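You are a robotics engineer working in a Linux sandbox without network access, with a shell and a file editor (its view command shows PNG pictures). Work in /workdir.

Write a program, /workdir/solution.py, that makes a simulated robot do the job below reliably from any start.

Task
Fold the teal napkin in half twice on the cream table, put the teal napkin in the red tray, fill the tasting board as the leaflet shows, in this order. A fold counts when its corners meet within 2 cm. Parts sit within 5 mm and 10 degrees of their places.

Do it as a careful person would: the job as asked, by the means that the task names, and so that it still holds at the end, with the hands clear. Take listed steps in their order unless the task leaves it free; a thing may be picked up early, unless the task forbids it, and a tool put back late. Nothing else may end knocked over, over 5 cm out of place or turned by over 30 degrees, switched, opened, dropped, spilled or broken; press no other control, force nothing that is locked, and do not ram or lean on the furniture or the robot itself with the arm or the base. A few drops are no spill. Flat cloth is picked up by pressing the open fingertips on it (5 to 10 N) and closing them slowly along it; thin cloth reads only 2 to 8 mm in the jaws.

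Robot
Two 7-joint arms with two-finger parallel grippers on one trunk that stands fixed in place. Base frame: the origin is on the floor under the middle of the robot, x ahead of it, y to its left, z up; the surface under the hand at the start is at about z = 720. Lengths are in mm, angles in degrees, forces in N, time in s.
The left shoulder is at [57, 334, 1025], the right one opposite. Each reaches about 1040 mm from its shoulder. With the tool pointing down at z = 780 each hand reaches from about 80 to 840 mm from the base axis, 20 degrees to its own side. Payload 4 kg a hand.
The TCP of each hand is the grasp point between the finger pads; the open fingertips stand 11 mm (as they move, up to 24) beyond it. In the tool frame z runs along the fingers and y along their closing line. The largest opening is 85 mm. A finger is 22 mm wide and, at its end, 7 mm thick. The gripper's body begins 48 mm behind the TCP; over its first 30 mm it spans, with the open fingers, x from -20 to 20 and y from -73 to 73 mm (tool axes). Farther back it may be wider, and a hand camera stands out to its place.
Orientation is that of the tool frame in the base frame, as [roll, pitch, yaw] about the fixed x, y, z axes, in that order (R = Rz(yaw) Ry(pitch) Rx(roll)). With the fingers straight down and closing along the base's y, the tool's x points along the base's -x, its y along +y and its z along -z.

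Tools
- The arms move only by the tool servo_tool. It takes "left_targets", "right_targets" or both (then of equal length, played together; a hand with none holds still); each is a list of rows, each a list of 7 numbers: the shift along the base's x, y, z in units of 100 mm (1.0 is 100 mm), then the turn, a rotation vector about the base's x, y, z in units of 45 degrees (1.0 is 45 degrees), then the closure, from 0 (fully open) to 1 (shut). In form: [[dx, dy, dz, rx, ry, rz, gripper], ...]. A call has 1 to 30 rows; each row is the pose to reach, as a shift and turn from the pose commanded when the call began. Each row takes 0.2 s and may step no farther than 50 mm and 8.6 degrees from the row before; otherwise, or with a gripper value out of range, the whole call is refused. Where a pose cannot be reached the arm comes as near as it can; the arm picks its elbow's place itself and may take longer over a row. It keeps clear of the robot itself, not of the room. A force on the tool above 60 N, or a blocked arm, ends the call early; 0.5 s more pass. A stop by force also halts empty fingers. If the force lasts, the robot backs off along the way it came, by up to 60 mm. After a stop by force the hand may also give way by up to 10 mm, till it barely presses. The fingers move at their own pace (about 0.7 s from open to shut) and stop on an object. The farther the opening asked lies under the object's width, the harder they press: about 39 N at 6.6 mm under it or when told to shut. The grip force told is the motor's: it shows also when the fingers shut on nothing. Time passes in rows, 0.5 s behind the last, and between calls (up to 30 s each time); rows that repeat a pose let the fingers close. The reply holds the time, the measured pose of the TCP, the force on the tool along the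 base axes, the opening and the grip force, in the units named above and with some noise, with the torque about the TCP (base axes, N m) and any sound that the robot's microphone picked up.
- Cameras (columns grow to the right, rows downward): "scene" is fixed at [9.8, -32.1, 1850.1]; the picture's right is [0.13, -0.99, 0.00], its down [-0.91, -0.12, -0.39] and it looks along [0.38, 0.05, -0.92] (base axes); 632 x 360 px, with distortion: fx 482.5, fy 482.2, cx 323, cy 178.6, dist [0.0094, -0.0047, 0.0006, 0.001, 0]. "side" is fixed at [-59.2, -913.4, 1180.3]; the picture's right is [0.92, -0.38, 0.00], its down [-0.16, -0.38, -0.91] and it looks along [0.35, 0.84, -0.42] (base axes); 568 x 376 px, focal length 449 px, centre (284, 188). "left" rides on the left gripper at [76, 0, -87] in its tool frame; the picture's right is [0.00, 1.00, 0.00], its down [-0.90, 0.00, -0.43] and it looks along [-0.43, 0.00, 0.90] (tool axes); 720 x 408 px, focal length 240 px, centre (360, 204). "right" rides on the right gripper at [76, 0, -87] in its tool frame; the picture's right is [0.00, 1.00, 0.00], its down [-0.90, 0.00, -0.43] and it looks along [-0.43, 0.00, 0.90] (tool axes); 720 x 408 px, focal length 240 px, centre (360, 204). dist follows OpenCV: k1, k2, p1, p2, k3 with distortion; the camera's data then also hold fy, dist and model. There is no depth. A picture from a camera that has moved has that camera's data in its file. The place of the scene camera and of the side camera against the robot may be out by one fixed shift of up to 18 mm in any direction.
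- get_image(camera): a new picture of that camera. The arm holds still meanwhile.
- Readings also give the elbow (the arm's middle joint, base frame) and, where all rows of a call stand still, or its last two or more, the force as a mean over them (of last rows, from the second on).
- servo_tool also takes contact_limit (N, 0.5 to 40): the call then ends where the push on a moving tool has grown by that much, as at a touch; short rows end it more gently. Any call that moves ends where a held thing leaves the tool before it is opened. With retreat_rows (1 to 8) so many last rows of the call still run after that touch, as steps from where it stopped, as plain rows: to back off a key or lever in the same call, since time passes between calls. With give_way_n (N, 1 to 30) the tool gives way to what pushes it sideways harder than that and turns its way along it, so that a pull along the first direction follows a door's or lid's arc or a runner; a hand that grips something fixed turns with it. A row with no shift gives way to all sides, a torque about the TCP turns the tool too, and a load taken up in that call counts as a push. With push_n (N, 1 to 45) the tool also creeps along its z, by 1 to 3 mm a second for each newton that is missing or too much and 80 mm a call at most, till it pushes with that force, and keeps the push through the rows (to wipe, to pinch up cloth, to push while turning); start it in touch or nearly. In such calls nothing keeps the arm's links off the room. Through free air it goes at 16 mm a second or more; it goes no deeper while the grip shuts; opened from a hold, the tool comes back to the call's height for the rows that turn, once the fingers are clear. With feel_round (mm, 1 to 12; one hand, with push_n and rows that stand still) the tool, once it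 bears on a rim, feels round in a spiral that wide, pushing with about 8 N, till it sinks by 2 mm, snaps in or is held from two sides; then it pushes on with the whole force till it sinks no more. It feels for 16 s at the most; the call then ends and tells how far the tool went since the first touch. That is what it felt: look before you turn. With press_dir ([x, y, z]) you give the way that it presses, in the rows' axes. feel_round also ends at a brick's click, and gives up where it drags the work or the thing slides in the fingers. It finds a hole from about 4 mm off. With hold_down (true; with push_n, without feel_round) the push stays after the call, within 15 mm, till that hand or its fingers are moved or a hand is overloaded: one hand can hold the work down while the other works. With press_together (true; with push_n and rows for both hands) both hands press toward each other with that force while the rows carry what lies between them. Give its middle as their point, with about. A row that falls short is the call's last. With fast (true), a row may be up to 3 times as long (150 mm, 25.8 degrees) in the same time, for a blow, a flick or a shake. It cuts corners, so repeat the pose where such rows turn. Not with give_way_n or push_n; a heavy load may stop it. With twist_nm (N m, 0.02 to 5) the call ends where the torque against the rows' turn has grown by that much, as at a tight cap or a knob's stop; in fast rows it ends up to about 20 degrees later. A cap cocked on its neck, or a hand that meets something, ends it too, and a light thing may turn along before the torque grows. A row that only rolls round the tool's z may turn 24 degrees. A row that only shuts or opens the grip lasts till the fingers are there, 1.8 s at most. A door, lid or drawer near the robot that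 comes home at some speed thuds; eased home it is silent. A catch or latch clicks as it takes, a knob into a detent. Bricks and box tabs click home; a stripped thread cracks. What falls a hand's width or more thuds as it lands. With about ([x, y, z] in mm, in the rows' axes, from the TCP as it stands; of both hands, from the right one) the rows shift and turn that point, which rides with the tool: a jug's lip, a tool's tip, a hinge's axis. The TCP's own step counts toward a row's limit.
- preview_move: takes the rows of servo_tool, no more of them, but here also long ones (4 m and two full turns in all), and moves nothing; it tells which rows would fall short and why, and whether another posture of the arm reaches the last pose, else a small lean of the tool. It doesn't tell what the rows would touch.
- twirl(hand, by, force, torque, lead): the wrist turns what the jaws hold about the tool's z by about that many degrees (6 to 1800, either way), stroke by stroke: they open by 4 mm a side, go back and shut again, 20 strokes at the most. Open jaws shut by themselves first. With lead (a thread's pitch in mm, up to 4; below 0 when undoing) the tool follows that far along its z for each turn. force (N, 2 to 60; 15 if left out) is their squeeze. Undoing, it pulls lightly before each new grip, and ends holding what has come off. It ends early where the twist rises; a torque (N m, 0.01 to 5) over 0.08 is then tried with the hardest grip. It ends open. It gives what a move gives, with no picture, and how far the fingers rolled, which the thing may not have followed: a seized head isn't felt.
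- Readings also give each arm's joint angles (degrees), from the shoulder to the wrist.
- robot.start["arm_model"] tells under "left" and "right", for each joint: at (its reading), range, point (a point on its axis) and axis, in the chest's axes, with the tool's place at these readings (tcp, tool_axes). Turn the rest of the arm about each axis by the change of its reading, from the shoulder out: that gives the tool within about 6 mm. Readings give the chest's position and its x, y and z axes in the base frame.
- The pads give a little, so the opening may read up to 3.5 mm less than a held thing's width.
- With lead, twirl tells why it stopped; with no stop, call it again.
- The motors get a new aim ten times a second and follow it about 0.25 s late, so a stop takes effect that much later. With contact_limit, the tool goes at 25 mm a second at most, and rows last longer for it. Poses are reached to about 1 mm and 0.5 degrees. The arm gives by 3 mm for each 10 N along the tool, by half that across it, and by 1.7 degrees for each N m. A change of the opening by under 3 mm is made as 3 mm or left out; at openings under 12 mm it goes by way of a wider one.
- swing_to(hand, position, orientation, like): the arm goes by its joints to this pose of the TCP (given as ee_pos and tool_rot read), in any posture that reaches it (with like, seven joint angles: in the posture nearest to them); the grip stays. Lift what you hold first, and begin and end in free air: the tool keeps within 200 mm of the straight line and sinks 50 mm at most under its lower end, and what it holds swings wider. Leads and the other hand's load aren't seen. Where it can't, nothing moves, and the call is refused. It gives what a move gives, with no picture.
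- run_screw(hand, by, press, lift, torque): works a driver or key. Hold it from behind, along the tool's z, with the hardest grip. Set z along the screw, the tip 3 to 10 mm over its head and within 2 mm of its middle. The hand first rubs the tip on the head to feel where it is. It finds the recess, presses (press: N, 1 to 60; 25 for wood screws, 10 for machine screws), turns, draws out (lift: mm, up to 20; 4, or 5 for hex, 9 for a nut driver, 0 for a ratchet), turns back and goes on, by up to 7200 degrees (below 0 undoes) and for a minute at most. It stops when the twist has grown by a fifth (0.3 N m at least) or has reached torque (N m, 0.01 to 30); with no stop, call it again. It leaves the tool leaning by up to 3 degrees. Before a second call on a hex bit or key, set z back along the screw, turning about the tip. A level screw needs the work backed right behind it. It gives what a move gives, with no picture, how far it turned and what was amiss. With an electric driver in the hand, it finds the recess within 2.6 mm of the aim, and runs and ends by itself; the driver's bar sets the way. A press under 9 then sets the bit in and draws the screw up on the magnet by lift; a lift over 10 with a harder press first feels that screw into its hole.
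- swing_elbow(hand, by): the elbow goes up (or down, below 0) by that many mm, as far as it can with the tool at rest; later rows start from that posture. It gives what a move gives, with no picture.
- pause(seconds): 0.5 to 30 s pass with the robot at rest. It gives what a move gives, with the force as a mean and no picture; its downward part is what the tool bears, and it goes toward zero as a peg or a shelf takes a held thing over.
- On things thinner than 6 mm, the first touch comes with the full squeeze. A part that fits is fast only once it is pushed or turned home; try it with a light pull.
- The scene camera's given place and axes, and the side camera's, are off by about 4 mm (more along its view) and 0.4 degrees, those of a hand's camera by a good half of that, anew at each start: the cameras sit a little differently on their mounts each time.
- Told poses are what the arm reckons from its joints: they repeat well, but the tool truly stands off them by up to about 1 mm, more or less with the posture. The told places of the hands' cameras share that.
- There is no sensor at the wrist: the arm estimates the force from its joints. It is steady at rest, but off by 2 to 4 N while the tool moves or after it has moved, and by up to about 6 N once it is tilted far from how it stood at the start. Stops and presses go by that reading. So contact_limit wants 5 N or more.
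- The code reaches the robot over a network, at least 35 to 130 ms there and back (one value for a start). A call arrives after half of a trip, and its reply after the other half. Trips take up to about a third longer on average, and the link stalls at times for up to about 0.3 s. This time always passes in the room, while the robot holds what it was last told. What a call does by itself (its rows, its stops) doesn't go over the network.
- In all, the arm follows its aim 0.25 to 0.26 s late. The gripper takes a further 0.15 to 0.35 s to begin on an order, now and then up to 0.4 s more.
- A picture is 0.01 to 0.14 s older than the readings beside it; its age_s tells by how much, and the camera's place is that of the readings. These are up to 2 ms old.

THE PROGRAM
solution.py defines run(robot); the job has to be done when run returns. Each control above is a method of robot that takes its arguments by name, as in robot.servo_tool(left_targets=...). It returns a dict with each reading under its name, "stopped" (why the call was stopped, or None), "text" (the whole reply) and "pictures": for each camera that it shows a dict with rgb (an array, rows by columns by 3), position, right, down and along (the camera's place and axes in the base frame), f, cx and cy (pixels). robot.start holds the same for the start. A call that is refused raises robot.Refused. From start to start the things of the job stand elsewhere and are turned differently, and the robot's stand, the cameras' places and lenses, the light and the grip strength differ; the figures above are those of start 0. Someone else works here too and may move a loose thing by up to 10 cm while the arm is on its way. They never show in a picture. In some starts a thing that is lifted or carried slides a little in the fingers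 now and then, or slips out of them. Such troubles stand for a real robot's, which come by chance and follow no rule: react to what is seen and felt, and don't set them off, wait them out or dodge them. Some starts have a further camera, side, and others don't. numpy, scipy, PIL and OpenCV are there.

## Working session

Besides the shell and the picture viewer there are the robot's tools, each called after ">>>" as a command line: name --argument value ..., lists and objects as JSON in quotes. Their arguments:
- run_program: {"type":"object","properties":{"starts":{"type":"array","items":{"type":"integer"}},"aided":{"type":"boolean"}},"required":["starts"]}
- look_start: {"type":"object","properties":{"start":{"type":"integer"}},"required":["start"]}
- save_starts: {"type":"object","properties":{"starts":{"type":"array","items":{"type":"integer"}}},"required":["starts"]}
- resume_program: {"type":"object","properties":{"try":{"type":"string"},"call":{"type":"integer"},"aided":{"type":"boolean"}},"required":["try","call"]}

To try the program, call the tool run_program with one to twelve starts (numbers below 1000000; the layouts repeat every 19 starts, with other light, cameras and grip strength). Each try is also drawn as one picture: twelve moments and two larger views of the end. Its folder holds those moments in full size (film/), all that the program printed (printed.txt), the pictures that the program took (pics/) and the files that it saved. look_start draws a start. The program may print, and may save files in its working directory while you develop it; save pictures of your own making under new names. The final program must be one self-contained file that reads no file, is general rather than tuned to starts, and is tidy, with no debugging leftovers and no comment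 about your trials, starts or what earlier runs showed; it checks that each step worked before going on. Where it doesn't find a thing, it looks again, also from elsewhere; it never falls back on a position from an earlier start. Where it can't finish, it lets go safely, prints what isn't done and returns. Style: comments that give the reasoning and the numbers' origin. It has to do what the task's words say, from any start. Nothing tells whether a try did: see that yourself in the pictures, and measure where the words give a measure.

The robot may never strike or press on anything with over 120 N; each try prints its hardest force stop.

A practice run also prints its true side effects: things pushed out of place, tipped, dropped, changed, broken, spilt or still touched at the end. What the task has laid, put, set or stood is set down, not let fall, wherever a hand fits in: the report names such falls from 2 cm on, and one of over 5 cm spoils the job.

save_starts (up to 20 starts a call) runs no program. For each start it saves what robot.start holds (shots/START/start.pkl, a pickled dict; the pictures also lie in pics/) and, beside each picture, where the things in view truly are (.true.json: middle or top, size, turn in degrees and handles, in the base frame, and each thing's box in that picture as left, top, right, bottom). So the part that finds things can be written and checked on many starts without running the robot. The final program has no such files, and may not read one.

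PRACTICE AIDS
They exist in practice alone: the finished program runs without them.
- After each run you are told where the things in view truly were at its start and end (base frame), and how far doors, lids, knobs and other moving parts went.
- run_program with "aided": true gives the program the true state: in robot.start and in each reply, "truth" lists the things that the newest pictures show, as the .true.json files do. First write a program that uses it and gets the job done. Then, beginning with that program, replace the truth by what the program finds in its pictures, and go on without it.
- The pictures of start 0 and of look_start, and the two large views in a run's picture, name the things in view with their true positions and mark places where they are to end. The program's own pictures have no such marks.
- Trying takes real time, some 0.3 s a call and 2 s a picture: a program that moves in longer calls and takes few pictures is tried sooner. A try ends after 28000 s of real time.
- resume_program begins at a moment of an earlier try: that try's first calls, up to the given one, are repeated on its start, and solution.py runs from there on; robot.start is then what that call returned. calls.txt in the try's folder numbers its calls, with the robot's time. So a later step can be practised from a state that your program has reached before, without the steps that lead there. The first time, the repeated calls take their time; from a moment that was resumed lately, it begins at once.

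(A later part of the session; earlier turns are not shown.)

View /workdir/view/a.png

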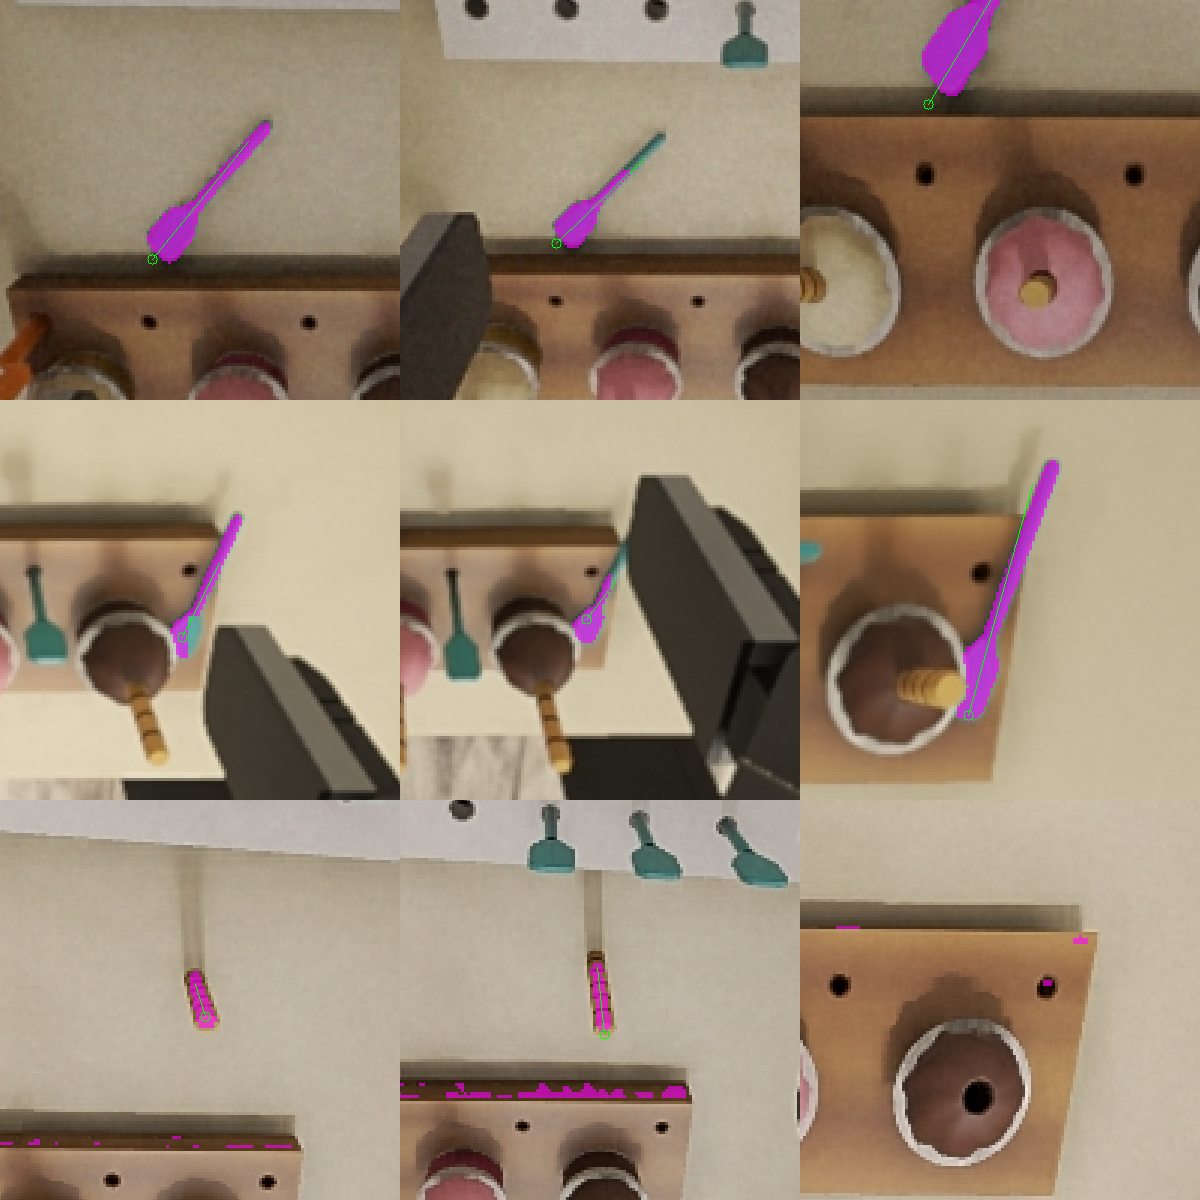

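```bash
cd /workdir; wc -l src/*.py; cat src/c_find.py
```

```text
   388 src/a_motion.py
   225 src/b_room.py
   278 src/c_find.py
   142 src/d_outline.py
   263 src/e_cloth.py
   480 src/f_napkin.py
    80 src/f_tray.py
   430 src/g_parts.py
    43 src/h_run.py
  2329 total


# ------------------------------------------------------------------ models
# A model lists groups of points, in the thing's own axes and from the table up, with the shade that each group shows.
# The sizes were measured in pictures of the parts.

BOARD_TOP, WELL_DEPTH, TASTER_TOP, RACK_TOP, RACK_FLOOR = 20.0, 14.0, 59.0, 29.0, 7.0
WELLS = dict(zip(FLAVOURS, [(-8, 88), (-8, 8), (-8, -72)]))
HOLES = {(30, 108): "number", (30, 54): "spoon", (30, -26): "spoon", (30, -106): "spoon"}
# A peg has a round stem and a head of some thickness and width; end and bore are the radii of its lower end and of its
# hole. A wafer is brittle, so it gets a light grip.
Peg = namedtuple("Peg", "length stem thickness width end bore squeeze_to depth")
PEGS = {"number": Peg(88, 9, 9, 28, 3.2, 5.0, 2.0, 14.0), "spoon": Peg(88, 6, 3, 18, 0.0, 3.9, 0.0, 14.0),
        "wafer": Peg(70, 10, 10, 10, 3.2, 5.5, 7.0, 23.0)}
SLOTS = {y: kind for y, kind in zip(range(-120, 121, 40), ["number"] + 3 * ["spoon"] + 3 * ["wafer"])}
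SHAPES = {   # footprint, height and rounding
    "table": ((610, 1290), 0, 0), "board": ((96, 245), BOARD_TOP, 0), "rack": ((50, 275), 95, 0),
    "leaflet": ((193, 420), 265, 0), "tray": ((210, 210), 20, 10), **{name: ((0, 0), TASTER_TOP, 25) for name in FLAVOURS},
}


def lattice(xs, ys, zs):
    return np.array([(x, y, z) for x in xs for y in ys for z in zs], float)


def rings(centres, radii, z, count=8):
    return np.array([at(np.add(centre, r * heading(360 * i / count + 20 * r)), z)
                     for centre in centres for r in radii for i in range(count)])


def frames(size, offsets, z, count=4):
    """Points along a rectangle's edges, moved outwards by each of the offsets."""
    (a, b), along = np.divide(size, 2), np.linspace(-0.8, 0.8, count)
    return np.concatenate([points for d in offsets
                           for points in (lattice((-a - d, a + d), b * along, [z]), lattice(a * along, (-b - d, b + d), [z]))])


def peg_box(kind, place, yaw, foot):
    return Box(place, yaw, (PEGS[kind].thickness, PEGS[kind].width), foot + PEGS[kind].length)


def peg_points(kind, place, foot):
    """Points on a peg that stands at `place` with its foot at that height."""
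    across, heights = {"number": ((-11, 11), (62, 72, 85)), "spoon": ((-5, 0, 5), (66, 75, 84)),
                       "wafer": ((-2, 2), (42, 50, 58, 66))}[kind]
    return lattice([place[0]], np.add(place[1], across), np.add(foot, heights))


def model(name, slots=()):
    size = SHAPES[name][0]
    if name == "table":
        def near(insets):
            return lattice(np.subtract(insets, size[0] / 2), np.linspace(-600, 600, 21), [0])
        return [("edge", near((-1, 1))), ("not edge", near((5, 10, 25))), ("vanilla", near((3, 10, 25))),
                ("edge", frames(size, (-6, 0, 6), 0, 16)), ("not edge", frames(size, (-20,), 0, 12))]
    if name == "board":
        return [("wood", frames(size, (-1.5, -4, -12), BOARD_TOP)), ("not wood", frames(size, (2, 7, 16), BOARD_TOP))]
    if name == "tray":
        return [("red", frames((228, 228), (-1.5, -4, -12, -40), 20, 8)), ("not red", frames((228, 228), (1.5, 4, 12), 20, 8))]
    if name == "leaflet":
        def face(ys):
            return np.array([(193 * (t - 0.5), y, 265 * t) for t in np.linspace(0.02, 0.5, 10) for y in ys])
        return [("edge", face((-212, -208))), ("white", face((-204, -200))), ("not edge", face((-202,))),
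                ("edge", lattice((-98, -95), np.linspace(-200, 200, 20), [0]))]
    if name == "rack":
        pegs = [(kind, np.concatenate([peg_points(kind, (0, y), RACK_FLOOR) for y in slots if slots[y] == kind]))
                for kind in sorted(set(slots.values()))]
        rim = np.arange(-130, 131, 20)
        return pegs + [("white", lattice((-22, -14, 14, 22), rim, [RACK_TOP])), ("not white", lattice((-40,), rim, [0])),
                       ("not white", np.concatenate([rings([(0, y) for y in SLOTS], [1.5], RACK_TOP, 3)]))]
    return [("dark", rings([(0, 0)], (1.5, 3.5), TASTER_TOP, 4)), (name, rings([(0, 0)], (10, 14), TASTER_TOP - 5)),
            ("edge", rings([(0, 0)], (24,), 33, 16)), ("not edge", rings([(0, 0)], (12,), TASTER_TOP - 5))]


def rate(views, groups, centres, yaw):
    """How well a model fits the views at each centre (x, y and maybe a height): the geometric mean of its groups' fits."""
    if len(centres) > 20000:   # OpenCV samples fewer than 2^15 rows at a time
        return np.concatenate([rate(views, groups, part, yaw) for part in np.array_split(centres, 2)])
    rating = np.ones(len(centres))
    for shade, points in groups:
        turned = np.column_stack([Box((0, 0), yaw, (0, 0), 0).place(points[:, :2]), TABLE + points[:, 2]])
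        places = np.column_stack([centres, np.zeros(len(centres))])[:, None, :3] + turned
        fit, seen = sum(view.sample(places, np.dstack([view.shade(shade), view.shows(shade)])).sum(1) for view in views).T
        rating *= fit / np.maximum(seen, 0.4 * len(points)) + 0.01   # a group that is mostly hidden proves little
    return rating ** (1 / len(groups))


def match(views, room, name, centre, reach, yaw=0.0, turn=0.0):
    """The best placing of a thing within `reach` (along x and y) of a centre and `turn` of a yaw, and its rating."""
    groups, (size, height, radius) = model(name, room.slots), SHAPES[name]
    step, reach = (12.0 if name in ("board", "tray") else 4.0), np.ones(2) * reach
    swing = np.degrees(step / max(norm(size) / 2, 1))
    while True:
        xs, ys = (step * np.arange(-n, n + 1) for n in np.ceil(reach / step))
        centres, allowed = at(centre, 0) + lattice(xs, ys, [0]), 1
        if name in FLAVOURS:   # the leaflet has pictures of tasters, and the rack has dark spots
            places = centres[:, :2]
            allowed = np.min([room.things["leaflet"].distance(places), room.things["rack"].distance(places), -room.table.distance(places)], axis=0) > 12
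            centres[:, 2] = room.floor(places)
        yaws = yaw + swing * np.arange(-np.ceil(turn / swing), np.ceil(turn / swing) + 1)
        ratings = np.array([rate(views, groups, centres, angle) for angle in yaws]) * allowed
        i, j = np.unravel_index(np.argmax(ratings), ratings.shape)
        centre, yaw = centres[j], yaws[i]
        if step < 0.6:
            return Box(centre, yaw, size, centre[2] + height, radius), float(ratings[i, j])
        reach, turn, step, swing = np.full(2, 1.3 * step), 1.3 * swing * (turn > 0), step / 3, swing / 3


class Stray:
    """A dropped peg, in any position: a model of balls is fitted into the patches of its colour in several views."""

    def __init__(self, views, kind, others, place, reach):
        """`others` are the boxes of things that have that colour too."""
        self.kind, self.views, self.found = kind, views, False
        self.gaps = [self.outside(view, others) for view in views]
        across = np.arange(-reach, reach, 4.0)
        grid = np.stack(np.meshgrid(place[0] + across, place[1] + across, TABLE + np.arange(2, 110, 4.0), indexing="ij"), -1)
        votes = np.sum(self.misses(grid) < 1, axis=0)
        # Two views may agree by chance, but the third may be hidden; so two count, though little.
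        weights = (votes == 3) + 0.05 * (votes == 2)
        labels = ndimage.label(ndimage.binary_dilation(weights > 0))[0]
        weights *= labels == np.argmax(np.bincount(labels.ravel(), weights.ravel()))
        if weights.sum() < 3:
            return
        cloud, weights = grid[weights > 0], weights[weights > 0]
        middle, way = np.average(cloud, axis=0, weights=weights), np.linalg.eigh(np.cov(cloud[:, :2].T, aweights=weights))[1][:, 1]
        starts = [Rotation.from_euler("yz", [tilt, bearing(way) + half], degrees=True) for tilt in (90, 55) for half in (0, 180)]
        starts += [Rotation.from_euler("z", yaw, degrees=True) for yaw in (0, 60, 120)]
        self.misfit, self.middle, turn = min((self.fit(middle, start) for start in starts), key=lambda fit: fit[0])
        _, self.across, self.axis = turn.as_matrix().T   # along the head's width, and from the foot to the head
        self.found = self.misfit < 2.5

    def outside(self, view, others):
        """For each pixel, how many pixels it lies outside the peg's colour; below 0 inside it."""
        mask = ((view.teal if self.kind == "spoon" else view.yellow) > 0.22) & (view.clear > 0)
        for box in others:
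            mask &= ~view.covered_by(box)
        mask &= ~ndimage.binary_dilation(ndimage.binary_opening(mask, iterations=18), iterations=25)   # no peg is that broad
        return ndimage.gaussian_filter(ndimage.distance_transform_edt(~mask) - ndimage.distance_transform_edt(mask) + mask - 0.5, 0.7)

    def misses(self, points):
        """By how many millimetres the points lie outside the colour, for each view."""
        return np.array([ndimage.map_coordinates(gap, np.moveaxis(view.pixels(points), -1, 0)[::-1], order=1, cval=99.0)
                         * ((points - view.position) @ view.axes[2]) / view.matrix[0, 0] for view, gap in zip(self.views, self.gaps)])

    def fit(self, middle, start):
        """Fits the model from a first guess of its middle and turn; gives the misfit, the middle and the turn."""
        peg = PEGS[self.kind]
        stem = lattice([0], [0], np.linspace(-1, 1, 12) * (peg.length - peg.stem) / 2)
        head = lattice([0], np.array([-1, 1]) * (peg.width - peg.thickness) / 2, peg.length / 2 - np.array([7, 13, 19]))
        balls, radii = np.concatenate([stem, head]), np.repeat([peg.stem / 2, peg.thickness / 2], [len(stem), len(head)])

        def placed(change):
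            return middle + change[:3], Rotation.from_rotvec(change[3:] / 40) * start

        def errors(change):
            centre, turn = placed(change)
            points = centre + turn.apply(balls)
            return np.maximum(np.append(self.misses(points) + radii + 0.5, TABLE + radii - points[:, 2]), 0)

        change = np.zeros(6)
        for scale in (10, 2):   # at last what misses by much counts as hidden
            change = optimize.least_squares(errors, change, loss="cauchy", f_scale=scale, max_nfev=25).x
        return (np.minimum(errors(change), 6)[:-len(balls)].mean(), *placed(change))

    def point(self, length):
        """The place on its axis that is so far from its foot."""
        return self.middle + (length - PEGS[self.kind].length / 2) * self.axis


class Scout:
    """Finds things with the hands' cameras and keeps the room up to date."""

    SURE = {"table": 0.5, "leaflet": 0.4, "board": 0.7, "tray": 0.7, "rack": 0.65, **dict.fromkeys(FLAVOURS, 0.5)}
    TURN = {"board": 20, "rack": 20, "tray": 45}

    def __init__(self, job):
        self.job, self.arms, self.room = job, job.arms, job.room

    def spot(self, name, views, centre, reach, turn=None):
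        """Notes where a thing is if the views show it within reach of a centre; tells whether they do."""
        room = self.room
        box, rating = match(views, room, name, centre, reach, room.things[name].yaw if name in room.things else 0.0,
                            self.TURN.get(name, 0) if turn is None else turn)
        dbg.found(name, box, rating)  #D
        if rating > self.SURE[name]:
            room.things[name] = box
        return rating > self.SURE[name]

    def search(self, name, centre=None):
        """Looks for a thing round the place where it should be: from two sides, then from higher up and farther."""
        hand = "right" if name == "tray" else "left"
        centre = self.room.things[name].centre if centre is None else centre
        self.job.park(OTHER[hand])
        for height, yaw, aside, reach in ((340, 180, 50, 130), (450, 90, 120, 250), (450, 180, 140, 380)):
            yaw = yaw if hand == "left" else -yaw
            # The picture is wide but not tall, so the two views lie one behind the other.
            views = [self.job.view(hand, centre + side * aside * heading(yaw), height, yaw) for side in (1, -1)]
            if self.spot(name, views, centre, reach):
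                return
        raise GiveUp(f"the {name} is not to be seen")

    def confirm(self, name, view):
        """Finds a thing more exactly in a close view, which also shows whether someone has moved it."""
        box = self.room.things[name]
        if not self.spot(name, [view], box.centre, 8, min(self.TURN.get(name, 0), 2)):
            raise Setback(f"the {name} was not where it had been")
        return self.room.things[name]

    def stray(self, kind, place, placed):
        """Finds a peg that was dropped near a place; `placed` lists the kinds and boxes of those that are in the board."""
        room, height = self.room, 290
        others = [Box(box.centre, box.yaw, box.size + 12, box.height + 5) for other, box in room.rack_pegs() + placed
                  if (other == "spoon") == (kind == "spoon")] + [room.things["tray"]]
        for attempt in range(5):
            views = [self.job.view("left", place + height * np.array(aside), height, 180) for aside in ((0.1, 0.42), (0.1, -0.42), (-0.24, 0))]
            stray = Stray(views, kind, others + room.leaflet_steps(), place, 0.55 * height)
            dbg.stray(stray, height)  #D
            if not stray.found:
                height = 440 + 30 * attempt
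            elif height < 300 and norm(stray.middle[:2] - place) < 70:
                return stray
            else:
                place, height = stray.middle[:2], 290
        raise GiveUp(f"the dropped {kind} is not to be seen")

    def survey(self):
        """Finds everything; gives the middle of the napkin. The first views are from above the tallest things."""
        arms, room, views = self.arms, self.room, {hand: [] for hand in HANDS}
        self.job.straighten("left")
        for left, right in ((330, -400), (130, -230)):
            self.job.go({"left": Pose([400, left, 1050], 90), "right": Pose([450, right, 1050], -90)}, step=45)
            for hand in HANDS:
                views[hand].append(arms.picture(hand))
        everywhere = views["left"] + views["right"]
        room.table, rating = match(everywhere, room, "table", (580, -75), 180)
        dbg.found("table", room.table, rating)  #D
        if rating < self.SURE["table"]:
            raise GiveUp("the table is not to be seen")
        for name, hand, local, reach in (("leaflet", "left", (190, 380), (50, 120)), ("board", "left", (-100, 300), (170, 250)),
                                         ("rack", "left", (40, 300), (130, 200)), ("tray", "right", (0, -300), (200, 250))):
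            if not self.spot(name, views[hand], room.table.place(local), reach):
                self.search(name, room.table.place(local))
        self.job.retry(lambda: self.calibrate("right", "tray", 400), lambda: self.search("tray"))
        self.job.retry(lambda: self.calibrate("left", "board", 215), lambda: self.search("board"))
        behind = room.things["board"].place((140, -20))
        close = [self.job.view("left", behind + [0, y], 400, 180) for y in (120, -120)]
        for name in FLAVOURS:
            if not self.spot(name, close, behind, (230, 380)):
                self.search(name, behind)
        return max((Outline(view, room) for view in everywhere + close), key=lambda outline: outline.area * (1 + outline.whole))

    def holes(self, view):
        """For each of the board's small holes that a view shows: its place on the board, and where it is seen."""
        board = self.room.things["board"]
        seen = [(local, view.hole(at(board.place(local), TABLE + BOARD_TOP), PEGS[kind].bore)) for local, kind in HOLES.items()]
        return [(local, place) for local, place in seen if place is not None]

    def calibrate(self, hand, name, height):
        """Finds how far a camera sits off its told place: that error turns with the hand, while a thing stays put."""
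        yaws = (25, 205) if hand == "left" else (-90, -270)
        seen = []
        for yaw in yaws:
            view = self.job.view(hand, self.room.things[name].centre, height, yaw)
            box = self.confirm(name, view)
            marks = self.holes(view) if name == "board" else [((0, 0), at(box.centre, TABLE + box.height))]
            seen += [(view, local, place) for local, place in marks]
        # The unknowns are the thing's shift and turn, and the camera's shift; a slight pull to 0 settles what is not seen.
        rows, errors = [0.05 * np.eye(6)], [np.zeros(6)]
        for view, local, place in seen:
            ray, arm = place - view.position, box.place(local) - box.centre
            moves = view.axes[:, :2] - np.outer(view.axes[:, 2], ray[:2] / ray[2])
            rows.append(np.column_stack([np.eye(2), perp(arm) / 100, -moves.T]))
            errors.append(place[:2] - box.place(local))
        fit = np.linalg.lstsq(np.concatenate(rows), np.concatenate(errors), rcond=None)[0]
        box.centre, box.yaw = box.centre + fit[:2], box.yaw + np.degrees(fit[2] / 100)
        self.arms.lens[hand] += fit[3:]
        dbg.log('lens', hand, fit[3:].round(1), len(seen), np.abs(np.concatenate(rows) @ fit - np.concatenate(errors))[6:].max().round(1)); dbg.found(name, box, 9)  #D
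```

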